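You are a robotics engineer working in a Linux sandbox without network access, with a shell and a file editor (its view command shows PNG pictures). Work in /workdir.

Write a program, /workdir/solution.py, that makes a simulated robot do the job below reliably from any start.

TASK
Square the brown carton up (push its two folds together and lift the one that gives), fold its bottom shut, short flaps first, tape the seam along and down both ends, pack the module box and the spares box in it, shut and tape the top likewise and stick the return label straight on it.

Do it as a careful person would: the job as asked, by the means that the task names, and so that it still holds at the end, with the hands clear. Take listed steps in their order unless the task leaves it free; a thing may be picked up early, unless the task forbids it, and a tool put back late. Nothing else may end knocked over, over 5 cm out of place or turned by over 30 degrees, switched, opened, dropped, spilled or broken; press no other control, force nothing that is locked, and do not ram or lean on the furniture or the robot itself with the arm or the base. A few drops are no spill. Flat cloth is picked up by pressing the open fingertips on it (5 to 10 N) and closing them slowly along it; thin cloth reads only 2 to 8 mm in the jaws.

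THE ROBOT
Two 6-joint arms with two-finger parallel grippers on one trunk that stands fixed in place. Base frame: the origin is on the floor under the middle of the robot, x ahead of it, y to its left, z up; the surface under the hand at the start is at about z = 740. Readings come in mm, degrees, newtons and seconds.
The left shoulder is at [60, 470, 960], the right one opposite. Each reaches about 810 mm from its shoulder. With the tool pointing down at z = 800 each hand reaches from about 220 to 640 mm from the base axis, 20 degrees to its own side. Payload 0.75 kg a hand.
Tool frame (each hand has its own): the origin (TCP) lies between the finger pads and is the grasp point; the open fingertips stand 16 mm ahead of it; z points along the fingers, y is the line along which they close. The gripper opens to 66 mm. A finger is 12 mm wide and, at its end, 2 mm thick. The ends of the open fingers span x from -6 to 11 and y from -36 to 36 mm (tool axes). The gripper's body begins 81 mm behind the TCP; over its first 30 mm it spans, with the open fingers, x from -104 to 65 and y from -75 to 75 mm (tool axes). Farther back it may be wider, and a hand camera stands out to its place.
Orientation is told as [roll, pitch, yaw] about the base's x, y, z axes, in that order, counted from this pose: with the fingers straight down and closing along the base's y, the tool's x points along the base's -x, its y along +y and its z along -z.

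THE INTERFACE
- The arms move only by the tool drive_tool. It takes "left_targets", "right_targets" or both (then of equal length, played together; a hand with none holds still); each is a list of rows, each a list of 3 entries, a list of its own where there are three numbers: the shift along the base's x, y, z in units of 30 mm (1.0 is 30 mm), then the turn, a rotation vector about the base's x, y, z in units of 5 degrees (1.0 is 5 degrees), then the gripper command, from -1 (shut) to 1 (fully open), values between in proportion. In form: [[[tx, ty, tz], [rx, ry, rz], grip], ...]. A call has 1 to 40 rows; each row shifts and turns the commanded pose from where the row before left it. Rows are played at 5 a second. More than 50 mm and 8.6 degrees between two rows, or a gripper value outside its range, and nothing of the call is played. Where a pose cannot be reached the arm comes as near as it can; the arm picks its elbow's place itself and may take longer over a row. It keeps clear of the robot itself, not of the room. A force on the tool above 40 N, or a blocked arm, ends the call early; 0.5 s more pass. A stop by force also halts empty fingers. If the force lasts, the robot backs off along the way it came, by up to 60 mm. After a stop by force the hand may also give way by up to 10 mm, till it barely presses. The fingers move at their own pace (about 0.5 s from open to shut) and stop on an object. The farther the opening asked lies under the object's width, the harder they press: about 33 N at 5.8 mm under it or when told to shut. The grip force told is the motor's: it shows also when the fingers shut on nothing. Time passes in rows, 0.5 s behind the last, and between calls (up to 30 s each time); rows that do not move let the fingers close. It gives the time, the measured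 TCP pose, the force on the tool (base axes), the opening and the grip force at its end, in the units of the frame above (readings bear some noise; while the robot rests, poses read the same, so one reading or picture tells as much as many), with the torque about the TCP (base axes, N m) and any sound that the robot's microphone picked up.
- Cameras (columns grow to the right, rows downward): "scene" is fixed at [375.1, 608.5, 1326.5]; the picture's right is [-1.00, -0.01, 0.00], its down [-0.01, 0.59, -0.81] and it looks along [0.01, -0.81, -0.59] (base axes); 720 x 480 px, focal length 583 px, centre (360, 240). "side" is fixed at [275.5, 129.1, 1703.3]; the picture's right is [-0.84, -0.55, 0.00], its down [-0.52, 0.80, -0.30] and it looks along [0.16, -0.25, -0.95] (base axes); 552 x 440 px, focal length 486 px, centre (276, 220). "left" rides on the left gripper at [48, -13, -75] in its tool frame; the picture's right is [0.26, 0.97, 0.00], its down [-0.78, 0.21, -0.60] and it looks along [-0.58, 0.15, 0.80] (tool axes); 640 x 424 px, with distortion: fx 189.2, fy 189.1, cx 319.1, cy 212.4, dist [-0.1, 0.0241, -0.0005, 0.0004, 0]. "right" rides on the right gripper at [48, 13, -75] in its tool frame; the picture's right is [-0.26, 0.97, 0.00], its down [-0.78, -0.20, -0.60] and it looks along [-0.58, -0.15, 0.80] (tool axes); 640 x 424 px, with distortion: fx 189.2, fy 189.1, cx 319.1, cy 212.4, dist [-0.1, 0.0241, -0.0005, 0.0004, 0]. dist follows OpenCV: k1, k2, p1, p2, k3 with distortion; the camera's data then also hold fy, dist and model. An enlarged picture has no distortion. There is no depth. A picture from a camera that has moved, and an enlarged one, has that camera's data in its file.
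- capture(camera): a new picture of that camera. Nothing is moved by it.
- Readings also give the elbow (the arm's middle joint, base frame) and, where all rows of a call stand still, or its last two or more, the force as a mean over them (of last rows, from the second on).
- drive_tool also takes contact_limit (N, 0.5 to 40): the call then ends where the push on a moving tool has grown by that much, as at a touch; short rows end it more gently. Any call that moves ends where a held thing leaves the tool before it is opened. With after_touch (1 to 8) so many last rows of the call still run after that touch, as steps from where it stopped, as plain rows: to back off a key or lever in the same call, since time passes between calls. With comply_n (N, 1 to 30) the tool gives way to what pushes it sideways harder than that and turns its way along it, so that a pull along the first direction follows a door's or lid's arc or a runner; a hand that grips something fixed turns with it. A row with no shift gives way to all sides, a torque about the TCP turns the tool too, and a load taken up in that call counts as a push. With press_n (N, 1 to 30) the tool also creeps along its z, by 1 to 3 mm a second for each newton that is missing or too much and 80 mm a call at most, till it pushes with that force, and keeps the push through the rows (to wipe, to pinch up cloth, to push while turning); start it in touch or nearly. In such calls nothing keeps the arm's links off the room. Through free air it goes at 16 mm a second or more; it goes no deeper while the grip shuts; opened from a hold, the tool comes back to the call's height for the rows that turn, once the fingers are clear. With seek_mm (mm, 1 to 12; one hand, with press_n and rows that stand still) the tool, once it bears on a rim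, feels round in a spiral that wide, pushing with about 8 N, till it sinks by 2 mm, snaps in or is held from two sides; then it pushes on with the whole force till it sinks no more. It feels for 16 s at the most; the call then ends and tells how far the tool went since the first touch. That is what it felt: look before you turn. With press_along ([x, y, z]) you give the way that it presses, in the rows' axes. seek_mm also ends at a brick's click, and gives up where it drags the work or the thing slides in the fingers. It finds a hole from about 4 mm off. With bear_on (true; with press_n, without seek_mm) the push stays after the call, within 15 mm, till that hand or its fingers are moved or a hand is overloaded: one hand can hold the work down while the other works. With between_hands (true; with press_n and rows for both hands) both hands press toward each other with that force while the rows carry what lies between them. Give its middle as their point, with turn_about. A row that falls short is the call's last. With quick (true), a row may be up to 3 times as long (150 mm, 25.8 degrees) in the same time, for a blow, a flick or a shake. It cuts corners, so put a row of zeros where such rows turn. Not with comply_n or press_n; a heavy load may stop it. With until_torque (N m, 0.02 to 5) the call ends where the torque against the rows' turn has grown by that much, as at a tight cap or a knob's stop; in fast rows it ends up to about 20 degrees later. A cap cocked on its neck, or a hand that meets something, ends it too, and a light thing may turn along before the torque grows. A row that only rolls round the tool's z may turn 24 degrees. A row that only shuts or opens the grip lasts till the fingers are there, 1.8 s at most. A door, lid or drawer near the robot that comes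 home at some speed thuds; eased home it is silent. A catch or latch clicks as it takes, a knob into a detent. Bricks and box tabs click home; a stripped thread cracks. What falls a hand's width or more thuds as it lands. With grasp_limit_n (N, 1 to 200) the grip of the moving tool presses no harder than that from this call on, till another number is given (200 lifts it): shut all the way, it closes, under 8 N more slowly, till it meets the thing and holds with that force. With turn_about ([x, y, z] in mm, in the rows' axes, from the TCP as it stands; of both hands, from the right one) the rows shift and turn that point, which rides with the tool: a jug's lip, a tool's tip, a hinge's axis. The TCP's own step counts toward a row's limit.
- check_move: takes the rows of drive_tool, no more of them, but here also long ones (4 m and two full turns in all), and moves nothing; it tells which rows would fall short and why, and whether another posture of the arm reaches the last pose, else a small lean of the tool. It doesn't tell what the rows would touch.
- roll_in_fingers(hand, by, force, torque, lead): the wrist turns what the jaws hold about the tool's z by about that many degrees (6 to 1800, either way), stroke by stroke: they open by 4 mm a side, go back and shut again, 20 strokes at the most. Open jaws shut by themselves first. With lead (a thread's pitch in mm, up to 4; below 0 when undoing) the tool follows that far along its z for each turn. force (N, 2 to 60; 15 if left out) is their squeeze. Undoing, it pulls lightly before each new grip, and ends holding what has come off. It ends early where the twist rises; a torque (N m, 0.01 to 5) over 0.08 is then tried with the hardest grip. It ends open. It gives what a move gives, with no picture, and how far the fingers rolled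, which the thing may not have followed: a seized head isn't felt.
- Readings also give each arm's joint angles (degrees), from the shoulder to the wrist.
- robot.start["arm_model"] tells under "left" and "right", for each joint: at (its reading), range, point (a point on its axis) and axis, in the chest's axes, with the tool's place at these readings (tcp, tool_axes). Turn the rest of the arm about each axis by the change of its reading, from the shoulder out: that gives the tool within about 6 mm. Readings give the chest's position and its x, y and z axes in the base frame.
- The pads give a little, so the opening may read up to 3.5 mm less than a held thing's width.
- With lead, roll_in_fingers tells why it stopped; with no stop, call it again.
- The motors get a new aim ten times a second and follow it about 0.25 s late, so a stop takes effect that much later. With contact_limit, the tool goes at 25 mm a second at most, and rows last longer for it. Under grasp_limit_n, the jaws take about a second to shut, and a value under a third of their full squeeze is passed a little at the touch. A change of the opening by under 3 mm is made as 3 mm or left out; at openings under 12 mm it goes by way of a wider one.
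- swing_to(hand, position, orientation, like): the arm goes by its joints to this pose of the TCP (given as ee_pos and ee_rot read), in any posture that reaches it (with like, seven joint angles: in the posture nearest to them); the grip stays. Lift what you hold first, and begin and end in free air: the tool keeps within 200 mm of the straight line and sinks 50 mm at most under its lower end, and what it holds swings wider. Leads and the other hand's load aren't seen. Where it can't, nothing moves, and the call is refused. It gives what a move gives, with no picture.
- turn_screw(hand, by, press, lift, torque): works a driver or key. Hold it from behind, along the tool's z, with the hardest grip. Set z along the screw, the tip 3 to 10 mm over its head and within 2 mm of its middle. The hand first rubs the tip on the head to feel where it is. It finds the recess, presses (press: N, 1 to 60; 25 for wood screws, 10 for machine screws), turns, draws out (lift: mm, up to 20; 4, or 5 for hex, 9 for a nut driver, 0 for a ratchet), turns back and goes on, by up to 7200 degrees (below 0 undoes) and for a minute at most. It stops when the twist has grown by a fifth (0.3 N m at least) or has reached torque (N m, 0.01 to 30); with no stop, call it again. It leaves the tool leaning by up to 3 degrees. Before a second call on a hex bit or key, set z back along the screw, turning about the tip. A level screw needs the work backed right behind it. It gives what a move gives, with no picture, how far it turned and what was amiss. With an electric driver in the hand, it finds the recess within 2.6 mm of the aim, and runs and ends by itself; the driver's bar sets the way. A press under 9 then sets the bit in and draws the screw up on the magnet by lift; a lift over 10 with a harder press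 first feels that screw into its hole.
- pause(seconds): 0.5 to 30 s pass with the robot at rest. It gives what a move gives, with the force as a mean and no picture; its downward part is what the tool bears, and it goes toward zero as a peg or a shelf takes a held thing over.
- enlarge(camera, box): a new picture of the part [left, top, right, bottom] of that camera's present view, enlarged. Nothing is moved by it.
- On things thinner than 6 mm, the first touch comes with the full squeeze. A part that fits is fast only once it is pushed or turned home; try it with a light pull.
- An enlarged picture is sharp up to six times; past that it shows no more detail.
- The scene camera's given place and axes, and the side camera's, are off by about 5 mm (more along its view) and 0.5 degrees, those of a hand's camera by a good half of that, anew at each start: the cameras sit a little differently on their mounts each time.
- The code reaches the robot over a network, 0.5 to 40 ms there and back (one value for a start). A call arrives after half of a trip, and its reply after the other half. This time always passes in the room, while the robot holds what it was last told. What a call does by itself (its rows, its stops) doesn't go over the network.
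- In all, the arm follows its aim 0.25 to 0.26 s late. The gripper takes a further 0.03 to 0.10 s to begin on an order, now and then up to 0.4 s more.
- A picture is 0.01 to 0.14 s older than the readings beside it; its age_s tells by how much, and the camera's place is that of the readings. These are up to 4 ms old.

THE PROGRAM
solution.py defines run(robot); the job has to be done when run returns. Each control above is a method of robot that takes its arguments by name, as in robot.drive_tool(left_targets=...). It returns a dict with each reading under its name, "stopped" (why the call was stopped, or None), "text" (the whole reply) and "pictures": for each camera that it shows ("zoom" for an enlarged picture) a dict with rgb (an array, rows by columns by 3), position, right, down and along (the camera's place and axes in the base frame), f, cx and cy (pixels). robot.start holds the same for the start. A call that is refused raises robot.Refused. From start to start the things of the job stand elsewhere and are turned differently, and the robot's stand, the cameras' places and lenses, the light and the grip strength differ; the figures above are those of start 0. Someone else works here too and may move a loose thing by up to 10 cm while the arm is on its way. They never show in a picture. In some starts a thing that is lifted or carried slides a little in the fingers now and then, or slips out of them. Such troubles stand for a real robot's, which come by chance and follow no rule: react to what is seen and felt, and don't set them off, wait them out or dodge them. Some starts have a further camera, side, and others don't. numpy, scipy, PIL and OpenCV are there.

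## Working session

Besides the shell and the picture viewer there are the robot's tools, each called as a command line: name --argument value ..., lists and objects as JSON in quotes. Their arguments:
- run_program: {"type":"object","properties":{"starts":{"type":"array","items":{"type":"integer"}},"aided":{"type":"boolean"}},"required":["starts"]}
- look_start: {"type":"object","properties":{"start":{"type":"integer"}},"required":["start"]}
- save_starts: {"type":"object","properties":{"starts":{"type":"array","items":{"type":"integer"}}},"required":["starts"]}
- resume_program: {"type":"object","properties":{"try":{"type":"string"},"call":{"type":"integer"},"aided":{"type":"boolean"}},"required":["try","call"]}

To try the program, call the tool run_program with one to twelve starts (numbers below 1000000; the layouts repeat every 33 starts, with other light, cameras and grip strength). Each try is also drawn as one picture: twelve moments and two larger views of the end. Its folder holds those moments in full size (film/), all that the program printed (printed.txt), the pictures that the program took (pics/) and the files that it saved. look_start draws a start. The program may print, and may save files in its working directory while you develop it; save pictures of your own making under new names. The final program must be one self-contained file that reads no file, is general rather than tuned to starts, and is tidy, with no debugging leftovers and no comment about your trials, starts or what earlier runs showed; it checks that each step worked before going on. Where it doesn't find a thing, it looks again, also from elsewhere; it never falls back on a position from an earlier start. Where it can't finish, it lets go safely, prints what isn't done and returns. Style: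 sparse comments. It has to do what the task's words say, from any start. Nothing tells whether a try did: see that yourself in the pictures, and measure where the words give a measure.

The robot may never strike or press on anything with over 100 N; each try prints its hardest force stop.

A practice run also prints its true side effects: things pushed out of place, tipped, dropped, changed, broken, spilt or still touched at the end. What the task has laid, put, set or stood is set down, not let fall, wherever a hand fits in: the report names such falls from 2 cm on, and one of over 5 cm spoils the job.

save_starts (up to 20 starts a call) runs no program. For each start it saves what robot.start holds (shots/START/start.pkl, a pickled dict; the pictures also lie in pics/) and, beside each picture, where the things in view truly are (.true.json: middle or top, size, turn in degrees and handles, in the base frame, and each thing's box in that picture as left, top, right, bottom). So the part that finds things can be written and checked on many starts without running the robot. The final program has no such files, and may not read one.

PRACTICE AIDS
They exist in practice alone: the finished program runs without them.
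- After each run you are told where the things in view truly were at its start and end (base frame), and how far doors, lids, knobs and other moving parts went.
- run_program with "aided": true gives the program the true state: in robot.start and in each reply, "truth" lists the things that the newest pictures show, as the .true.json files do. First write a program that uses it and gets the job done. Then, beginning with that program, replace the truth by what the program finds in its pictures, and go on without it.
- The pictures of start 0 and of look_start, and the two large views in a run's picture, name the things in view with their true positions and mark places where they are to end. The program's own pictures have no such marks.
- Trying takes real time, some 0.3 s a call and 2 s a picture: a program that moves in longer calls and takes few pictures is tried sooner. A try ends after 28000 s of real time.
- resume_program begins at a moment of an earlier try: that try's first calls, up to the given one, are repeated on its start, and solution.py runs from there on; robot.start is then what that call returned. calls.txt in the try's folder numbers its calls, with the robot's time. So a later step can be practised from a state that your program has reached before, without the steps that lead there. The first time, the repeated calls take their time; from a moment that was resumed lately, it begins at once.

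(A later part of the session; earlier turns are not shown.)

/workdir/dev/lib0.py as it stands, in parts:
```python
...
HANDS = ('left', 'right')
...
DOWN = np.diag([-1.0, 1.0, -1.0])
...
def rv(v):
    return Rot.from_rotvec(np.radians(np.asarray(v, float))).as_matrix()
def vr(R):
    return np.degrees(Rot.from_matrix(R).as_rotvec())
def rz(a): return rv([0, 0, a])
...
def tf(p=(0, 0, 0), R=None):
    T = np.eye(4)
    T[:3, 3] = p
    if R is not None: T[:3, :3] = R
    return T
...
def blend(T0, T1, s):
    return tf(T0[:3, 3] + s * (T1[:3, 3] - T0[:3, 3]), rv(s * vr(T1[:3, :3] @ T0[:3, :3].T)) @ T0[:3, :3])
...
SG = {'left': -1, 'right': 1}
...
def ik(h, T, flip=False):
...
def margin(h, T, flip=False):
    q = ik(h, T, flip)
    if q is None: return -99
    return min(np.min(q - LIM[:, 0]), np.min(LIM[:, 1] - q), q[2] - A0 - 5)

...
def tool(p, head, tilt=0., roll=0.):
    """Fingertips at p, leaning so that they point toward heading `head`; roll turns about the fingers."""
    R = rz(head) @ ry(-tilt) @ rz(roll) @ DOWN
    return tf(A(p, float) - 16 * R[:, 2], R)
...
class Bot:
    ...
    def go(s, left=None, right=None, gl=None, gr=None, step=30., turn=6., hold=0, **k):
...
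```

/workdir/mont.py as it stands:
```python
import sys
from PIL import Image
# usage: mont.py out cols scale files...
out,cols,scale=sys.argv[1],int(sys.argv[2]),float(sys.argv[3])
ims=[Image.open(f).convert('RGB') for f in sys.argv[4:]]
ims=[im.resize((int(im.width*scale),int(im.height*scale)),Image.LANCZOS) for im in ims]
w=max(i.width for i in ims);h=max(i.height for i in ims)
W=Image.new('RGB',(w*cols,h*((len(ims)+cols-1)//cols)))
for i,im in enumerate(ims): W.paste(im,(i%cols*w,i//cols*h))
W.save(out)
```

```bash
cd /workdir; ls; ls dev runs; cat dev/lib0.py
```

```text
__pycache__
dev
mont.py
pics
runs
shots
solution.py
start0
dev:
an_cal.py
an_cal2.py
an_cal3.py
an_col.py
an_k.py
build.sh
dbg.py
lib0.py
resume.py
see.sh
t_cal.py
t_g.py
t_k.py
t_sq.py
vis0.py

runs:
003_start6
004_start1
005_start28
006_start27
006_start28
007_start28
008_start28
009_start28
010_start28
011_start28
012_start28
013_start28
import numpy as np, cv2, json, pickle, time
from scipy.spatial.transform import Rotation as Rot, Slerp
from scipy.optimize import least_squares
from scipy.ndimage import map_coordinates
A = np.array
HANDS = ('left', 'right')
TABLE = 740.0
DOWN = np.diag([-1.0, 1.0, -1.0])
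EX, EY, EZ = np.eye(3)

def unit(v):
    v = np.asarray(v, float)
    return v / np.linalg.norm(v)
def rv(v):
    return Rot.from_rotvec(np.radians(np.asarray(v, float))).as_matrix()
def vr(R):
    return np.degrees(Rot.from_matrix(R).as_rotvec())
def rz(a): return rv([0, 0, a])
def ry(a): return rv([0, a, 0])
def rx(a): return rv([a, 0, 0])
def tf(p=(0, 0, 0), R=None):
    T = np.eye(4)
    T[:3, 3] = p
    if R is not None: T[:3, :3] = R
    return T
def inv(T): return tf(-T[:3, :3].T @ T[:3, 3], T[:3, :3].T)
def at(T, p): return np.asarray(p, float) @ T[:3, :3].T + T[:3, 3]
def wrap(a, period=360.0): return (a + period / 2) % period - period / 2
def axes(z, y):
    z = unit(z); y = unit(np.asarray(y, float) - z * np.dot(y, z))
    return np.column_stack([np.cross(y, z), y, z])
def blend(T0, T1, s):
    return tf(T0[:3, 3] + s * (T1[:3, 3] - T0[:3, 3]), rv(s * vr(T1[:3, :3] @ T0[:3, :3].T)) @ T0[:3, :3])
def read_pose(r, h):
    return tf(r[h + '_ee_pos'], Rot.from_euler('xyz', r[h + '_ee_rot'], degrees=True).as_matrix() @ DOWN)

SH = {'left': A([60., 470, 960]), 'right': A([60., -470, 960])}
SG = {'left': -1, 'right': 1}
L1, L2, L3, A0 = np.hypot(300, 60), 300., 200., np.degrees(np.arctan2(60, 300))
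LIM = A([[-175, 175], [-104, 70], [2, 178], [-175, 175], [-105, 126], [-175, 175]], float)
def chain(h, q):
    s = SG[h]
    R = rz(s * q[0]); P = [SH[h], SH[h]]; ax = [s * EZ, R[:, 1]]
    R = R @ ry(q[1]); e = SH[h] + R @ A([60., 0, 300]); P.append(e); ax.append(R[:, 1])
    R = R @ ry(q[2]); w = e + L2 * R[:, 2]; P.append(w); ax.append(s * R[:, 2])
    R = R @ rz(s * q[3]); P.append(w); ax.append(R[:, 1])
    R = R @ ry(q[4]); P.append(w); ax.append(s * R[:, 2])
    R = R @ rz(s * q[5])
    return tf(w + L3 * R[:, 2], R), A(P), A(ax)
def fk(h, q): return chain(h, q)[0]
def jac(h, q):
    T, P, ax = chain(h, q)
    return np.vstack([np.cross(ax, T[:3, 3] - P).T, ax.T])
def ik(h, T, flip=False):
    s = SG[h]
    w = T[:3, 3] - L3 * T[:3, 2] - SH[h]
    d = np.linalg.norm(w)
    if d > L1 + L2 - 0.5: return None
    hd = np.degrees(np.arctan2(w[1], w[0]))
    el = np.degrees(np.arctan2(np.hypot(w[0], w[1]), w[2]))
    a = np.degrees(np.arccos((L1**2 + d**2 - L2**2) / (2 * L1 * d)))
    b = np.degrees(np.arccos((L1**2 + L2**2 - d**2) / (2 * L1 * L2)))
    q2 = el - a - A0; q3 = 180 - b + A0
    M = (rz(hd) @ ry(q2 + q3)).T @ T[:3, :3]
    q5 = np.degrees(np.arccos(np.clip(M[2, 2], -1, 1)))
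    q4 = np.degrees(np.arctan2(M[1, 2], M[0, 2])); q6 = np.degrees(np.arctan2(M[2, 1], -M[2, 0]))
    if flip: q4, q5, q6 = wrap(q4 + 180), -q5, wrap(q6 + 180)
    return A([s * hd, q2, q3, s * q4, q5, s * q6])
def joints(r, h): return np.delete(A(r[h + '_joint angles'], float), 2)
def margin(h, T, flip=False):
    q = ik(h, T, flip)
    if q is None: return -99
    return min(np.min(q - LIM[:, 0]), np.min(LIM[:, 1] - q), q[2] - A0 - 5)

class View:
    def __init__(s, p):
        s.rgb = p['rgb']; s.f = p['f']; s.fy = p.get('fy', p['f']); s.c = A([p['cx'], p['cy']], float)
        s.dist = p.get('dist')
        R = Rot.from_matrix(np.column_stack([p['right'], p['down'], p['along']])).as_matrix()
        s.T = tf(p['position'], R)
    def project(s, X, T=None):
        T = s.T if T is None else T
        d = (np.asarray(X, float) - T[:3, 3]) @ T[:3, :3]
        x = d[..., :2] / np.maximum(d[..., 2:], 1e-3)
        if s.dist is not None:
            k1, k2, p1, p2, k3 = s.dist
            r2 = np.minimum((x**2).sum(-1, keepdims=True), 9.0); a, b = x[..., :1], x[..., 1:]
            x = x * (1 + r2 * (k1 + r2 * (k2 + r2 * k3))) + np.concatenate([2 * p1 * a * b + p2 * (r2 + 2 * a * a), p1 * (r2 + 2 * b * b) + 2 * p2 * a * b], -1)
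        return x * [s.f, s.fy] + s.c
    def rays(s, uv, T=None):
        T = s.T if T is None else T
        uv = np.asarray(uv, float)
        x = (uv - s.c) / [s.f, s.fy]
        if s.dist is not None:
            x = cv2.undistortPointsIter(x.reshape(-1, 1, 2), np.eye(3), np.asarray(s.dist, float), None, None, (3, 30, 1e-8)).reshape(x.shape)
        return np.concatenate([x, np.ones_like(x[..., :1])], -1) @ T[:3, :3].T
    def on_plane(s, uv, z, T=None):
        T = s.T if T is None else T
        d = s.rays(uv, T)
        return T[:3, 3] + d * (z - T[2, 3]) / d[..., 2:]


def tool(p, head, tilt=0., roll=0.):
    """Fingertips at p, leaning so that they point toward heading `head`; roll turns about the fingers."""
    R = rz(head) @ ry(-tilt) @ rz(roll) @ DOWN
    return tf(A(p, float) - 16 * R[:, 2], R)
def tip(T): return at(T, [0, 0, 16])

class Bot:
    def __init__(s, robot, dq=None, state=None):
        s.r = robot; s.last = robot.start; s.n = 0; s.log = []
        s.dq = dq or {h: np.zeros(6) for h in HANDS}
        s.cmd = {h: s.pose(h) for h in HANDS}
        s.bias = {h: np.zeros(3) for h in HANDS}
        s.raw = {h: read_pose(s.last, h) for h in HANDS}
        s.grip = {h: 1.0 for h in HANDS}
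        s.out = open('log.txt', 'w'); s.truth = {}
        if state: s.__dict__.update(state)
    def say(s, *a):
        print(f'[{s.n}]', *a, file=s.out, flush=True)
    def pose(s, h):
        q = joints(s.last, h)
        return fk(h, q + s.dq[h]) @ inv(fk(h, q)) @ read_pose(s.last, h)
    def to_raw(s, h, T):
        q = ik(h, T, joints(s.last, h)[4] < 0)
        if q is None: raise ValueError(f'{h} cannot reach {T[:3, 3].round()}')
        return fk(h, q - s.dq[h])
    def force(s, h): return A(s.last[h + '_contact_force'])
    def call(s, name, **k):
        s.n += 1
        r = getattr(s.r, name)(**k)
        if 'left_ee_pos' in r: s.last = r
        return r
    def record(s, tag, r):
        s.log.append(dict(tag=tag, n=s.n, r=r, state=pickle.loads(pickle.dumps({k: getattr(s, k) for k in ('cmd', 'raw', 'bias', 'grip', 'n', 'dq')}))))
    def save(s): pickle.dump(s.log, open('log.pkl', 'wb'))
    def look(s, cam, tag='', box=None):
        r = s.call('capture', camera=cam) if box is None else s.call('enlarge', camera=cam, box=box)
        s.now = {t['name']: t for t in r.get('truth', [])}
        s.truth.update(s.now)
        s.record(tag or cam, {**s.last, **r})
        v = View(list(r['pictures'].values())[0])
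        if tag: cv2.imwrite(f'{s.n:03d}_{tag}.png', v.rgb[..., ::-1])
        return v
    def report(s):
        o = []
        for n, t in s.now.items():
            if n == 'brown carton': o.append(f"C{t['centre']} y{t['yaw']} t{t['tilt']}")
            elif 'carton' in n and 'now' in t: o.append(''.join(w[:2] for w in n.split()[2:]) + f" {t['now']:.0f}")
            elif 'gun' in n: o.append(f"G{t['centre']} y{t['yaw']} t{t['tilt']}")
        s.say('TRUE', ' '.join(sorted(o)))
    def snap(s, tag, cam='scene', centre=None, size=220):
        box = None
        if centre is not None:
            v = s.fixed[cam]; u = v.project(centre); H, W = v.rgb.shape[:2]
            w = min(size * v.f / np.linalg.norm(A(centre) - v.T[:3, 3]), H / 2)
            u = np.clip(u, [w, w], [W - w, H - w])
            box = [int(u[0] - w), int(u[1] - w * H / W), int(u[0] + w), int(u[1] + w * H / W)]
        v = s.look(cam, tag, box); s.report()
        return v
    def go(s, left=None, right=None, gl=None, gr=None, step=30., turn=6., hold=0, **k):
        paths = {h: (p if isinstance(p, list) else [p]) for h, p in zip(HANDS, (left, right)) if p is not None}
        for h, g in zip(HANDS, (gl, gr)):
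            if g is not None:
                s.grip[h] = g
                if h not in paths: paths[h] = [s.cmd[h]]
        m = max(len(p) for p in paths.values())
        paths = {h: [s.cmd[h]] + p + [p[-1]] * (m - len(p)) for h, p in paths.items()}
        seq = {h: [] for h in paths}
        for i in range(m):
            n = 1
            for p in paths.values():
                n = max(n, np.linalg.norm(p[i + 1][:3, 3] - p[i][:3, 3]) / step, np.linalg.norm(vr(p[i + 1][:3, :3] @ p[i][:3, :3].T)) / turn)
            n = int(np.ceil(n - 1e-6))
            for h, p in paths.items(): seq[h] += [blend(p[i], p[i + 1], (j + 1) / n) for j in range(n)]
        for h in seq: seq[h] += [seq[h][-1]] * hold
        N = len(next(iter(seq.values())))
        for i in range(0, N, 40):
            rows = {}
            for h in seq:
                rows[h + '_targets'] = []
                for T in seq[h][i:i + 40]:
                    c = s.raw[h]; U = s.to_raw(h, T); U[:3, 3] += s.bias[h]
                    rows[h + '_targets'].append([((U[:3, 3] - c[:3, 3]) / 30).tolist(), (vr(U[:3, :3] @ c[:3, :3].T) / 5).tolist(), float(s.grip[h])])
                    s.cmd[h] = T; s.raw[h] = U
            r = s.call('drive_tool', **rows, **k)
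            extra = [f'{a}: {b}'[:130] for a, b in r.items() if not any(w in a for w in ('_ee_', 'contact_force', 'moment', 'gripper_width', 'grip_force', 'joint', 'elbow', 'chest', 'text', 'clock', 'truth', 'pictures', 'mean force')) and b is not None]
            s.say(' | '.join(f"{h[0]} {tip(s.pose(h)).round(0)} e{(s.pose(h)[:3, 3] - s.cmd[h][:3, 3]).round(0)} F{s.force(h).round(0)} w{r[h + '_gripper_width']}" for h in seq), *extra)
            if r['stopped'] or 'press_n' in k or 'comply_n' in k:
                for h in seq: s.cmd[h] = s.pose(h); s.raw[h] = read_pose(r, h); s.bias[h] = np.zeros(3)
            s.record('go', r)
            if r['stopped']: break
        return r
    def settle(s, *hs, tol=1.5, n=4, mask=(1, 1, 1)):
        for i in range(n):
            e = {h: (s.cmd[h][:3, 3] - s.pose(h)[:3, 3]) * mask for h in hs}
            e = {h: d for h, d in e.items() if np.linalg.norm(d) > tol}
            if not e: break
            for h, d in e.items(): s.bias[h] = s.bias[h] + d * 0.9
            s.go(**{h: s.cmd[h] for h in e}, hold=1)
    def shift(s, h, d, **k):
        return s.go(**{h: tf(d) @ s.cmd[h]}, **k)
np.set_printoptions(suppress=True, linewidth=200)
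DQ28 = {'left': A([-0.1, 0.6, -0.9, -0.6, 1.5, 1.5]), 'right': A([-0.5, -0.2, 0, 1.4, 0.4, 1.2])}
def run(robot):
    b = Bot(robot, DQ28, STATE)
    if not STATE: b.fixed = {c: View(p) for c, p in robot.start['pictures'].items()}
    try: main(b)
    finally: b.save()
STATE = None
def zoom(b, h, P, w, tag, v=None):
    v = v or b.look(h)
    u = v.project(P)
    return b.look(h, tag, [int(u[0] - w), int(u[1] - w * .66), int(u[0] + w), int(u[1] + w * .66)])
```

```bash
cd /workdir; cat dev/vis0.py; cat dev/build.sh dev/see.sh dev/resume.py; cat dev/dbg.py
```

```text
HUES = {'card': (0.23, 0.33), 'bench': (-0.25, 0.13), 'green': (-0.62, 0.40), 'tape': (0.42, 0.78), 'pink': (0.42, -0.06), 'blue': (-0.45, -0.36), 'pale': (-0.17, -0.15), 'grey': (0.0, 0.02)}
KINDS = list(HUES) + ['dark']
K = {k: i for i, k in enumerate(KINDS)}
def classes(rgb):
    x = cv2.GaussianBlur(rgb.astype(np.float32), (0, 0), 0.7)
    l = np.log(x + 4.0)
    ab = np.stack([l[..., 0] - l[..., 1], l[..., 1] - l[..., 2]], -1)
    top = x.max(-1)
    scale = np.clip((top / (top + 12.0)) / 0.89, 0.3, 1.0)[..., None]
    d = np.stack([((ab - A(c, np.float32) * scale)**2).sum(-1) for c in HUES.values()], -1)
    p = np.exp(-(d - d.min(-1, keepdims=True)) / (2 * 0.07**2))
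    p /= p.sum(-1, keepdims=True)
    dark = np.clip((75 - top) / 20, 0, 1) * (p[..., K['grey']] + p[..., K['pale']])
    keep = 1 - np.clip((75 - top) / 20, 0, 1)
    p[..., K['grey']] *= keep; p[..., K['pale']] *= keep
    return np.concatenate([p, dark[..., None]], -1).astype(np.float32)

BOXF = A([[0, 1, 3, 2], [4, 6, 7, 5], [0, 4, 5, 1], [2, 3, 7, 6], [0, 2, 6, 4], [1, 5, 7, 3]])
CUBE = A([[x, y, z] for x in (0, 1) for y in (0, 1) for z in (0, 1)], float)
def block(T, lo, hi):
    return at(T, lo + CUBE * (A(hi, float) - lo))[BOXF]

def cast(quads, o, d):
    """Nearest face and depth met by each ray."""
    n = np.cross(quads[:, 2] - quads[:, 0], quads[:, 3] - quads[:, 1])
    den = d @ n.T
    t = ((quads[:, 0] - o) * n).sum(1) / np.where(np.abs(den) < 1e-9, 1e-9, den)
    hit = t > 0
    for i in range(4):
        m = np.cross(n, quads[:, (i + 1) % 4] - quads[:, i])
        hit &= ((o - quads[:, i]) * m).sum(1) + t * (d @ m.T) >= 0
    t = np.where(hit, t, np.inf)
    f = t.argmin(1); t = t.min(1)
    return np.where(np.isfinite(t), f, -1), t

def sample(img, uv):
    return cv2.remap(img, uv[..., 0].astype(np.float32), uv[..., 1].astype(np.float32), cv2.INTER_LINEAR, borderMode=cv2.BORDER_REPLICATE)

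def edge_points(v, T, quads, kinds, gap=6.0):
    """Points on the model's visible edges, with the kind of surface on either side."""
    a, b = quads.reshape(-1, 3), np.roll(quads, -1, 1).reshape(-1, 3)
    o = T[:3, 3]
    span = np.linalg.norm(b - a, axis=1) * v.f / np.maximum(np.linalg.norm((a + b) / 2 - o, axis=1), 60)
    n = np.minimum(span / gap + 0.5, 40).astype(int)
    e = np.repeat(np.arange(len(a)), n)
    s = (np.arange(len(e)) - np.repeat(np.cumsum(n) - n, n) + 0.5) / np.repeat(n, n)
    X = a[e] + s[:, None] * (b - a)[e]
    d = (X - o) @ T[:3, :3]
    uv = v.project(X, T)
    H, W = v.rgb.shape[:2]
    ok = (d[:, 2] > 0.4 * np.linalg.norm(d, axis=1)) & (uv > 4).all(1) & (uv < [W - 5, H - 5]).all(1)
    e, s, X, uv = e[ok], s[ok], X[ok], uv[ok]
    if not len(e): return None
    tan = v.project(X + 0.01 * (b - a)[e], T) - uv
    nrm = tan[:, ::-1] * [1, -1] / np.maximum(np.linalg.norm(tan, axis=1, keepdims=True), 1e-9)
    inward = v.project(X + 0.01 * (quads.mean(1)[e // 4] - X), T) - uv
    nrm *= np.where((inward * nrm).sum(1) > 0, -1, 1)[:, None]
    f_in, _ = cast(quads, o, v.rays(uv - 0.05 * nrm, T))
    f_out, t_out = cast(quads, o, v.rays(uv + 0.05 * nrm, T))
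    ok = f_in == e // 4
    fn = np.cross(quads[:, 2] - quads[:, 0], quads[:, 3] - quads[:, 1])
    fn /= np.maximum(np.linalg.norm(fn, axis=1, keepdims=True), 1e-9)
    k_in, k_out = kinds[e // 4], np.where(f_out < 0, -1, kinds[f_out])
    ok &= (k_in != k_out) | (np.abs((fn[e // 4] * fn[f_out]).sum(1)) < 0.7)
    ok &= (f_out < 0) | (t_out > ((X - o) @ T[:3, 2]) + 1.0) | (e // 4 < f_out)
    return e[ok], s[ok], uv[ok], nrm[ok], k_in[ok], k_out[ok]

def find_edges(v, uv, nrm, k_in, k_out, reach):
    """Offset along each normal to the edge in the picture, and how clear it is."""
    if not hasattr(v, 'cls'): v.cls = classes(v.rgb); v.lin = cv2.GaussianBlur(v.rgb.astype(np.float32), (0, 0), 0.6)
    w = 4
    t = np.arange(-reach - w, reach + w + 1.0)
    P = uv[:, None] + t[None, :, None] * nrm[:, None]
    side = nrm[:, None, ::-1] * [1, -1]
    C = np.concatenate([sample(v.cls[..., i:i + 3], P) for i in range(0, len(KINDS), 3)], -1)
    I = (sample(v.lin, P) + sample(v.lin, P + side) + sample(v.lin, P - side)) / 3
    i = np.arange(len(uv))
    def halves(m):
        c = np.cumsum(np.concatenate([np.zeros_like(m[:, :1]), m], 1), 1) / w
        return c[:, w:-w - 1] - c[:, :-2 * w - 1], c[:, 2 * w + 1:] - c[:, w + 1:-w]
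    own, lost = halves(C[i, :, k_in])
    hidden = halves(C[..., K['dark']])[1]
    other = np.where((k_out >= 0)[:, None], halves(C[i, :, k_out])[1], np.where((k_in == K['dark'])[:, None], halves(C[..., K['bench']])[1], 1 - lost - hidden))
    L = np.log(I + 8)
    G = np.linalg.norm(L[:, w + 1:len(t) - w + 1] - L[:, w - 1:-w - 1], axis=-1)
    same = (k_in == k_out)[:, None]
    score = np.where(same, np.minimum(own, lost) * np.clip(G / 0.3, 0, 0.7) * (reach <= 5), own * other * (0.6 + 0.4 * np.tanh(G / 0.4)))
    tt = t[w:-w]
    j = (score * np.exp(-0.5 * (tt / (1.6 * reach))**2)).argmax(1)
    D = np.linalg.norm(I[:, w + 1:len(t) - w + 1] - I[:, w - 1:-w - 1], axis=-1)**2
    near = np.abs(np.arange(len(tt))[None] - j[:, None]) <= 2
    off = (D * near * tt).sum(1) / np.maximum((D * near).sum(1), 1e-6)
    return off, score[i, j]

def nudge(T, x, about=None):
    c = T[:3, 3] if about is None else about
    R = rv(x[3:6])
    return tf(c + R @ (T[:3, 3] - c) + x[:3], R @ T[:3, :3])

def fit(views, scene, x0, sigma, reaches=(20, 12, 6, 3, 3), start=None):
    """Fit parameters x so that scene(x) = (faces, kinds, camera poses) lies on the edges in the pictures."""
    x0, sigma = A(x0, float), A(sigma, float)
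    x = x0.copy() if start is None else A(start, float)
    for reach in reaches:
        Q, kinds, Ts = scene(x)
        obs, seen = [], 0
        for k, (v, T) in enumerate(zip(views, Ts)):
            E = edge_points(v, T, Q, kinds)
            if E is None or not len(E[0]): continue
            e, s, uv, nrm, k_in, k_out = E
            off, sc = find_edges(v, uv, nrm, k_in, k_out, reach)
            ok = sc > 0.3
            seen += (k_in != k_out).sum()
            obs.append((k, e[ok], s[ok, None], (uv + off[:, None] * nrm)[ok], nrm[ok], sc[ok]))
        if not sum(len(o[1]) for o in obs): return x, dict(n=0, seen=seen, rms=9.0, cov=np.diag(sigma**2))
        def miss(x):
            Q, _, Ts = scene(x)
            a, b = Q.reshape(-1, 3), np.roll(Q, -1, 1).reshape(-1, 3)
            return np.concatenate([((views[k].project(a[e] + s * (b - a)[e], Ts[k]) - uv) * n).sum(1) for k, e, s, uv, n, _ in obs])
        sc = np.concatenate([o[5] for o in obs])
        r0 = miss(x)
        J = np.column_stack([(miss(x + 0.01 * np.eye(len(x))[i]) - r0) / 0.01 for i in range(len(x))])
        dx = np.zeros(len(x))
        for c in np.geomspace(reach, max(0.6, reach / 8), 8):
            wt = sc / (1 + ((r0 + J @ dx) / c)**2)**2 / max(1.5, reach / 3)**2
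            H = (J.T * wt) @ J + np.diag(sigma**-2.0)
            dx = -np.linalg.solve(H, (J.T * wt) @ r0 + (x - x0) / sigma**2)
        x = x + dx
    r = r0 + J @ dx
    good = np.abs(r) < 1.5
    return x, dict(n=int(good.sum()), seen=int(seen), rms=float(np.sqrt(np.mean(r[good]**2))) if good.any() else 9.0, cov=np.linalg.inv(H))
#!/bin/bash
cd /workdir/dev; cat "$@" > /workdir/solution.py; python3 -m py_compile /workdir/solution.py
#!/bin/bash
# usage: see.sh [cols] [scale] [glob] : log + montage of the newest run
d=$(ls -d /workdir/runs/* | tail -1); echo $d; cut -c1-260 $d/log.txt | tail -${TAIL:-60}
ls $d/${3:-[0-9]*_*.png} >/dev/null 2>&1 && python3 /workdir/mont.py /tmp/m.png ${1:-3} ${2:-0.7} $d/${3:-[0-9]*_*.png}
# usage: resume.py run call  -> writes state.py
import sys,pickle,base64,numpy as np
run,n=sys.argv[1],int(sys.argv[2])
L=pickle.load(open(f'/workdir/runs/{run}/log.pkl','rb'))
e=[e for e in L if e['n']<=n][-1]; st=dict(e['state']); st['n']=n
start=int(run.split('start')[1])
d=pickle.load(open(f'/workdir/shots/{start}/start.pkl','rb'))
fx={c:{k:(v if k!='rgb' else v.shape) for k,v in p.items()} for c,p in d['pictures'].items()}
open('/workdir/dev/state.py','w').write(f"\nimport base64\nSTATE = pickle.loads(base64.b64decode({base64.b64encode(pickle.dumps(st))!r}))\nSTATE['fixed'] = {{c: View({{**p, 'rgb': np.zeros(p['rgb'], np.uint8)}}) for c, p in pickle.loads(base64.b64decode({base64.b64encode(pickle.dumps(fx))!r})).items()}}\n")

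def overlay(v, T, Q, kinds, col=(255, 0, 255), img=None, scale=1):
    img = cv2.resize(v.rgb, None, fx=scale, fy=scale, interpolation=cv2.INTER_CUBIC) if img is None else img
    E = edge_points(v, T, Q, kinds, gap=3)
    if E is not None:
        for u in E[2]: cv2.circle(img, tuple((((u + 0.5) * scale - 0.5) * 16).round().astype(int)), 10, col, -1, cv2.LINE_AA, 4)
    return img
def mont(ims, cols, fn='/tmp/m.png'):
    h = max(i.shape[0] for i in ims); w = max(i.shape[1] for i in ims)
    W = np.zeros((h * ((len(ims) + cols - 1) // cols), w * cols, 3), np.uint8)
    for i, im in enumerate(ims): W[i // cols * h:i // cols * h + im.shape[0], i % cols * w:i % cols * w + im.shape[1]] = im
    cv2.imwrite(fn, W[..., ::-1])
def pic(e): return View(list(e['r']['pictures'].values())[0])
```

```bash
cd /workdir; cat dev/t_sq.py; ls runs/012_start28 runs/012_start28/film pics start0/pics; cat runs/012_start28/log.txt | cut -c1-240; cat shots/28/pics/000_scene.true.json | head -c 3000
```

```text
def main(b):
    C = tf([358.5, -160, 740], rz(-90.2))
    mid = at(C, [60, 0, 50])
    L = lambda x, z: tool(at(C, [x, 0, z]), -90, 30, 90)
    Rr = lambda x, z, t=15: tool(at(C, [x, 0, z]), 90, t, 0)
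    b.go(left=L(-115, 150), right=Rr(260, 150), gl=-1, gr=0)
    b.go(left=L(-110, 15), right=Rr(255, 18))
    b.settle('left', 'right', tol=2)
    b.go(left=L(-110, 0), right=Rr(255, 4), step=4, hold=1)
    def see():
        b.snap('a', 'side', centre=mid, size=260)
    b.go(left=L(-100, 0), right=Rr(243, 4), step=4, hold=1)
    see()
    for f in (8, 15, 22, 30):
        r = b.go(left=b.cmd['left'], right=tf([0, 0, 4]) @ b.cmd['right'], hold=12, press_n=f, between_hands=True)
        see()
    print(r['text'])
pics:

runs/012_start28:
006_a.png
008_a.png
010_a.png
012_a.png
014_a.png
calls.txt
film
film.png
log.pkl
log.txt
pics
printed.txt
solution.py

runs/012_start28/film:
00_0s.png
01_0s.png
02_6s.png
03_6s.png
04_6s.png
05_13s.png
06_13s.png
07_18s.png
08_18s.png
09_18s.png
10_20s.png
11_20s.png

start0/pics:
000_left.json
000_left.png
000_right.json
000_right.png
000_scene.json
000_scene.png
000_side.json
000_side.png
[1] l [358. -40. 888.] e[-1.  5. -1.] F[-6.  8.  1.] w0.0 | r [ 357. -420.  896.] e[-0.  0.  6.] F[ 1. -0.  4.] w33.0
[2] l [357. -46. 753.] e[-1.  4. -2.] F[-6.  9.  4.] w0.0 | r [ 357. -415.  762.] e[-0.  0.  4.] F[-0.  0.  4.] w33.0
[3] l [359. -49. 755.] e[-0.  1.  0.] F[-6. 10.  4.] w0.0 | r [ 356. -414.  759.] e[-1.  0.  1.] F[ 1. -0.  3.] w33.0
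[4] l [358. -48. 742.] e[-1.  2.  2.] F[-4.  6.  6.] w0.0 | r [ 356. -415.  746.] e[-1. -0.  1.] F[-1. -0.  4.] w33.0
[5] l [359. -58. 741.] e[-0.  2.  1.] F[-7. 10.  4.] w0.0 | r [ 356. -403.  745.] e[-1. -0.  1.] F[-0.  0.  3.] w33.0
[6] TRUE C[359.0, -160.0, 742.0] y-90.0 t0 babofl 0 batofl 0 bawa 178 frbofl 0 frtofl 0 lebofl 0 letofl 0 lewa 2 ribofl -0 ritofl -0 riwa 2
[7] l [366. -61. 739.] e[ 8. -2. -1.] F[-11.  22.   9.] w0.0 | r [ 356. -404.  745.] e[-2. -1. -3.] F[ 2. -9. -3.] w33.0
[8] TRUE C[363.0, -162.0, 742.0] y-91.0 t0 babofl 0 batofl 0 bawa 178 frbofl 0 frtofl 0 lebofl 0 letofl 0 lewa 2 ribofl -0 ritofl -0 riwa 2
[9] l [376. -63. 739.] e[ 9. -2.  0.] F[-12.  26.  13.] w0.0 | r [ 357. -405.  747.] e[ 1. -1. -2.] F[  0. -16.  -4.] w33.0
[10] TRUE C[370.0, -164.0, 743.0] y-93.0 t0 babofl 0 batofl 0 bawa 178 frbofl 0 frtofl 0 lebofl 0 letofl 0 lewa 2 ribofl -0 ritofl -0 riwa 2
[11] l [391. -64. 739.] e[15. -1.  0.] F[ 4. -4.  0.] w0.0 | r [ 358. -406.  749.] e[ 1. -1. -2.] F[-2.  0.  0.] w33.0 stopped: stopped in row 8 (left hand): the force on the tool passed its limit at 40 N (the readings are from after the st
[12] TRUE C[381.0, -165.0, 743.0] y-95.0 t1 babofl 0 batofl 0 bawa 178 frbofl 0 frtofl 0 lebofl 0 letofl 0 lewa 2 ribofl -0 ritofl -0 riwa 2
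[13] l [443. -66. 739.] e[51. -2. -0.] F[ 12. -14.   0.] w0.0 | r [ 367. -404.  751.] e[ 8.  2. -2.] F[-2. -3. -0.] w33.0 stopped: stopped in row 10 (left hand): the force on the tool passed its limit at 40 N (the readings are from after th
[14] TRUE C[420.0, -168.0, 742.0] y-102.0 t0 babofl 0 batofl 0 bawa 176 frbofl 0 frtofl 0 lebofl 0 letofl 0 lewa 4 ribofl -0 ritofl -0 riwa 4
{"time_s": 0.0, "things": [{"name": "brown carton", "centre": [359.0, -160.0, 742.0], "size": [200.0, 96.0, 4.0], "yaw": -90.0, "tilt": 0, "foot_top_z": [740.0, 743.0]}, {"name": "module box", "centre": [288.0, 29.0, 755.0], "size": [160.0, 52.0, 30.0], "yaw": 1.0, "tilt": 0, "foot_top_z": [740.0, 770.0], "box": [181, 195, 284, 252]}, {"name": "brown carton inside", "top": [317.0, -160.0, 813.0], "size": [188.0, 128.0], "yaw": -90.0}, {"name": "spares box", "centre": [296.0, 159.0, 756.0], "size": [95.0, 50.0, 32.0], "yaw": -97.0, "tilt": 0, "foot_top_z": [740.0, 772.0], "box": [202, 154, 238, 203]}, {"name": "return label", "centre": [446.0, 105.0, 815.0], "size": [64.0, 100.0, 0.0], "yaw": -68.0, "tilt": 0, "foot_top_z": [814.0, 816.0], "box": [272, 130, 328, 167]}, {"name": "label feeder", "centre": [477.0, 117.0, 777.0], "size": [120.0, 118.0, 75.0], "yaw": -68.0, "tilt": 0, "foot_top_z": [740.0, 815.0], "box": [276, 125, 364, 199]}, {"name": "brown carton back wall", "centre": [358.0, -300.0, 751.0], "moves": "turns", "axis": [-1.0, 0.01, 0.0], "pivot": [357.0, -400.0, 749.0], "now": 178.0, "shut_open": [90.0, 0.0], "box": [289, 297, 413, 437]}, {"name": "brown carton left wall", "centre": [359.0, -130.0, 748.0], "moves": "turns", "axis": [-1.0, 0.01, 0.0], "pivot": [359.0, -200.0, 749.0], "now": 2.0, "shut_open": [90.0, 0.0], "box": [265, 241, 349, 316]}, {"name": "brown carton back bottom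 flap", "centre": [274.0, -300.0, 751.0], "handles": [[247.0, -332.0, 751.0]], "moves": "turns", "axis": [-0.01, -1.0, 0.0], "pivot": [310.0, -300.0, 751.0], "now": 0.0, "shut_open": [90.0, 0.0], "box": [242, 319, 340, 456]}, {"name": "brown carton back top flap", "centre": [442.0, -301.0, 751.0], "handles": [[469.0, -301.0, 751.0]], "moves": "turns", "axis": [0.01, 1.0, 0.0], "pivot": [406.0, -300.0, 751.0], "now": 0.0, "shut_open": [90.0, 0.0], "box": [353, 284, 461, 406]}, {"name": "brown carton right wall", "centre": [358.0, -330.0, 744.0], "moves": "turns", "axis": [-1.0, 0.01, 0.0], "pivot": [358.0, -260.0, 743.0], "now": 2.0, "shut_open": [90.0, 0.0], "box": [344, 411, 410, 437]}, {"name": "brown carton front bottom flap", "centre": [275.0, -160.0, 742.0], "handles": [[248.0, -127.0, 742.0]], "moves": "turns", "axis": [0.01, 1.0, 0.0], "pivot": [311.0, -160.0, 742.0], "now": 0.0, "shut_open": [90.0, 0.0], "box": [220, 271, 289, 368]}, {"name": "brown carton left bottom flap", "centre": [279.0, -130.0, 748.0], "handles": [[252.0, -152.0, 749.0]], "moves": "turns", "axis": [-0.01, -1.0, 0.03], "pivot": [315.0, -130.0, 748.0], "now": 0.0, "shut_open": [90.0, 0.0], "box": [222, 257, 292, 331]}, {"name": "power socket", "centre": [325.0, 310.0, 749.0], "size": [28.0, 16.0, 18.0], "yaw": 3.0, "tilt": 0, "foot_top_z": [740.0, 758.0], "box": [208, 128, 225, 143]}, {"name": "guide pin", "centre": [390.0, 310.0, 753.0], "size": [15.0, 15.0, 26.0], "yaw": -87.0, "tilt": 0, "foot_top_z": [740.0, 766.0], "box": [243, 121, 252, 135]}, {"name": "brown carton front
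```

View /workdir/start0/pics/000_scene.png

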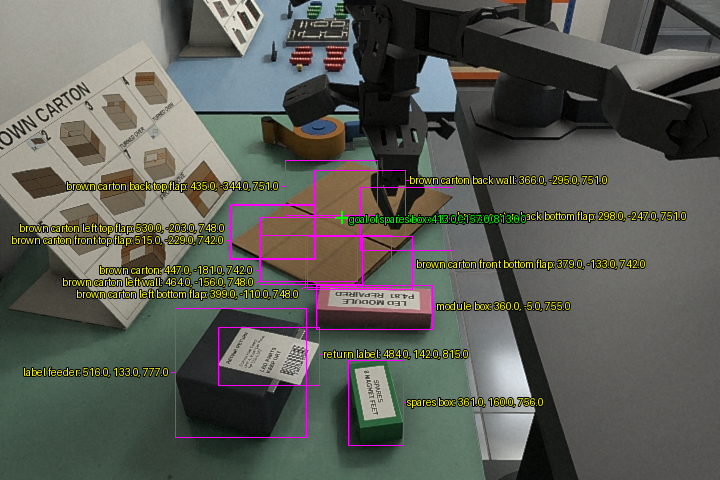

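```bash
cd /workdir/dev; cat > t_id.py <<'EOF'

def main(b):
    rng = np.random.default_rng(1)
    b.dq = {h: np.zeros(6) for h in HANDS}
    b.cmd = {h: b.raw[h].copy() for h in HANDS}
    def rand(h):
        s = -SG[h]
        while True:
            T = tool([rng.uniform(260, 480), s * rng.uniform(130, 480), rng.uniform(900, 1020)], rng.uniform(-180, 180), rng.uniform(0, 35), 0)
            T = tf(T[:3, 3], rv(vr(T[:3, :3] @ DOWN.T) * [1, 1, 0] * 0 + np.r_[rng.uniform(-30, 30, 2), 0]) @ rz(-s * 40 + rng.uniform(-50, 50)) @ DOWN)
            if all(margin(h, blend(b.cmd[h], T, u)) > 12 and ik(h, blend(b.cmd[h], T, u))[4] > 25 for u in (0.25, .5, .75, 1)): return T
    b.go(left=tool([340, 200, 980], -20), right=tool([340, -200, 980], 20))
    for i in range(14):
        b.go(left=rand('left'), right=rand('right'))
        b.go(left=b.cmd['left'], right=b.cmd['right'], hold=3)
        for k in range(2):
            d = rng.normal(size=3) * (4, 12)[k]
            b.go(left=tf(d) @ b.cmd['left'], right=tf(d) @ b.cmd['right'], hold=2)
EOF
./build.sh lib0.py t_id.py
```

```text
(no output)
```

run_program --starts '[28,27]'

```text
start 28: the program ran to its end; ended at 88 s after 57 calls; force stops 0; side effects: none; picture: runs/014_start28/film.png
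truly, at the start (base frame, mm): brown carton middle [359.0, -160.0, 742.0], turned -90.0 degrees; module box middle [288.0, 29.0, 755.0], turned 1.0 degrees; brown carton inside top [317.0, -160.0, 813.0], turned -90.0 degrees; spares box middle [296.0, 159.0, 756.0], turned -97.0 degrees; return label middle [446.0, 105.0, 815.0], turned -68.0 degrees; label feeder middle [477.0, 117.0, 777.0], turned -68.0 degrees; brown carton back wall middle [358.0, -300.0, 751.0], turned to 178.0 degrees (shut 90.0, open 0.0); brown carton left wall middle [359.0, -130.0, 748.0], turned to 2.0 degrees (shut 90.0, open 0.0); brown carton back bottom flap middle [274.0, -300.0, 751.0], turned to 0.0 degrees (shut 90.0, open 0.0); brown carton back top flap middle [442.0, -301.0, 751.0], turned to 0.0 degrees (shut 90.0, open 0.0); brown carton right wall middle [358.0, -330.0, 744.0], turned to 2.0 degrees (shut 90.0, open 0.0); brown carton front bottom flap middle [275.0, -160.0, 742.0], turned to 0.0 degrees (shut 90.0, open 0.0); brown carton left bottom flap middle [279.0, -130.0, 748.0], turned to 0.0 degrees (shut 90.0, open 0.0); power socket middle [325.0, 310.0, 749.0], turned 3.0 degrees; guide pin middle [390.0, 310.0, 753.0], turned -87.0 degrees; brown carton front top flap middle [443.0, -161.0, 742.0], turned to 0.0 degrees (shut 90.0, open 0.0)
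truly, at the end (base frame, mm): brown carton middle [359.0, -160.0, 742.0], turned -90.0 degrees; module box middle [288.0, 29.0, 755.0], turned 1.0 degrees; brown carton inside top [317.0, -160.0, 813.0], turned -90.0 degrees; spares box middle [296.0, 159.0, 756.0], turned -97.0 degrees; return label middle [446.0, 105.0, 815.0], turned -68.0 degrees; magnet foot middle [445.0, 425.0, 750.0], turned -90.0 degrees; magnet foot middle [385.0, 425.0, 750.0], turned -89.0 degrees; brown carton right top flap middle [438.0, -331.0, 744.0], turned to -0.0 degrees (shut 90.0, open 0.0); brown carton right wall middle [358.0, -330.0, 744.0], turned to 2.0 degrees (shut 90.0, open 0.0); blue tape gun middle [513.0, -564.0, 769.0], turned 6.0 degrees; magnet foot middle [445.0, 365.0, 750.0], turned -86.0 degrees; magnet foot middle [385.0, 365.0, 750.0], turned -88.0 degrees; brown carton back wall middle [358.0, -300.0, 751.0], turned to 178.0 degrees (shut 90.0, open 0.0); brown carton back top flap middle [442.0, -301.0, 751.0], turned to 0.0 degrees (shut 90.0, open 0.0); capacitor middle [320.0, 425.0, 753.0], turned -92.0 degrees; capacitor middle [320.0, 365.0, 753.0], turned -95.0 degrees
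truly, parts that move: brown carton back wall turns from 90 (shut) to 0 (open) degrees: 178 at the start, 178 to 178 on the way, 178 at the end; brown carton left wall turns from 90 (shut) to 0 (open) degrees: 2 at the start, 2 to 2 on the way, 2 at the end; brown carton back bottom flap turns from 90 (shut) to 0 (open) degrees: 0 at the start, 0 to 0 on the way, 0 at the end; brown carton back top flap turns from 90 (shut) to 0 (open) degrees: 0 at the start, 0 to 0 on the way, 0 at the end; brown carton right wall turns from 90 (shut) to 0 (open) degrees: 2 at the start, 2 to 2 on the way, 2 at the end; brown carton front bottom flap turns from 90 (shut) to 0 (open) degrees: 0 at the start, 0 to 0 on the way, 0 at the end; brown carton left bottom flap turns from 90 (shut) to 0 (open) degrees: 0 at the start, 0 to 0 on the way, 0 at the end; brown carton front top flap turns from 90 (shut) to 0 (open) degrees: 0 at the start, 0 to 0 on the way, 0 at the end

start 27: the program ran to its end; ended at 89 s after 57 calls; force stops 0; side effects: none; picture: runs/014_start27/film.png
truly, at the start (base frame, mm): brown carton middle [441.0, -144.0, 742.0], turned -88.0 degrees; module box middle [327.0, 28.0, 755.0], turned 8.0 degrees; brown carton inside top [399.0, -145.0, 813.0], turned -88.0 degrees; spares box middle [320.0, 146.0, 756.0], turned 29.0 degrees; return label middle [486.0, 153.0, 815.0], turned -98.0 degrees; label feeder middle [518.0, 149.0, 777.0], turned -98.0 degrees; brown carton left bottom flap middle [360.0, -116.0, 748.0], turned to 0.0 degrees (shut 90.0, open 0.0); brown carton front bottom flap middle [357.0, -146.0, 742.0], turned to 0.0 degrees (shut 90.0, open 0.0); power socket middle [325.0, 360.0, 749.0], turned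 3.0 degrees; guide pin middle [390.0, 360.0, 753.0], turned -87.0 degrees; brown carton left wall middle [440.0, -114.0, 748.0], turned to 2.0 degrees (shut 90.0, open 0.0); guide pin middle [450.0, 360.0, 753.0], turned -95.0 degrees; brown carton back bottom flap middle [362.0, -286.0, 751.0], turned to 0.0 degrees (shut 90.0, open 0.0); capacitor middle [320.0, 415.0, 753.0], turned -95.0 degrees; magnet foot middle [385.0, 415.0, 750.0], turned -88.0 degrees; brown carton right bottom flap middle [366.0, -316.0, 744.0], turned to -0.0 degrees (shut 90.0, open 0.0)
truly, at the end (base frame, mm): brown carton middle [441.0, -144.0, 742.0], turned -88.0 degrees; module box middle [327.0, 28.0, 755.0], turned 8.0 degrees; brown carton inside top [399.0, -145.0, 813.0], turned -88.0 degrees; spares box middle [320.0, 146.0, 756.0], turned 29.0 degrees; return label middle [486.0, 153.0, 815.0], turned -98.0 degrees; blue tape gun middle [394.0, -475.0, 769.0], turned 14.0 degrees; magnet foot middle [445.0, 415.0, 750.0], turned -86.0 degrees; magnet foot middle [445.0, 475.0, 750.0], turned -90.0 degrees; magnet foot middle [385.0, 415.0, 750.0], turned -88.0 degrees; magnet foot middle [385.0, 475.0, 750.0], turned -89.0 degrees; guide pin middle [450.0, 360.0, 753.0], turned -95.0 degrees; guide pin middle [390.0, 360.0, 753.0], turned -87.0 degrees; brown carton right bottom flap middle [366.0, -316.0, 744.0], turned to -0.0 degrees (shut 90.0, open 0.0); capacitor middle [320.0, 415.0, 753.0], turned -95.0 degrees; capacitor middle [320.0, 475.0, 753.0], turned -92.0 degrees; brown carton back bottom flap middle [362.0, -286.0, 751.0], turned to 0.0 degrees (shut 90.0, open 0.0)
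truly, parts that move: brown carton left bottom flap turns from 90 (shut) to 0 (open) degrees: 0 at the start, 0 to 0 on the way, 0 at the end; brown carton front bottom flap turns from 90 (shut) to 0 (open) degrees: 0 at the start, 0 to 0 on the way, 0 at the end; brown carton left wall turns from 90 (shut) to 0 (open) degrees: 2 at the start, 2 to 2 on the way, 2 at the end; brown carton back bottom flap turns from 90 (shut) to 0 (open) degrees: 0 at the start, 0 to 0 on the way, 0 at the end; brown carton right bottom flap turns from 90 (shut) to 0 (open) degrees: -0 at the start, -0 to -0 on the way, -0 at the end; brown carton back wall turns from 90 (shut) to 0 (open) degrees: 178 at the start, 178 to 178 on the way, 178 at the end; brown carton left top flap turns from 90 (shut) to 0 (open) degrees: 0 at the start, 0 to 0 on the way, 0 at the end; brown carton front top flap turns from 90 (shut) to 0 (open) degrees: 0 at the start, 0 to 0 on the way, 0 at the end
```

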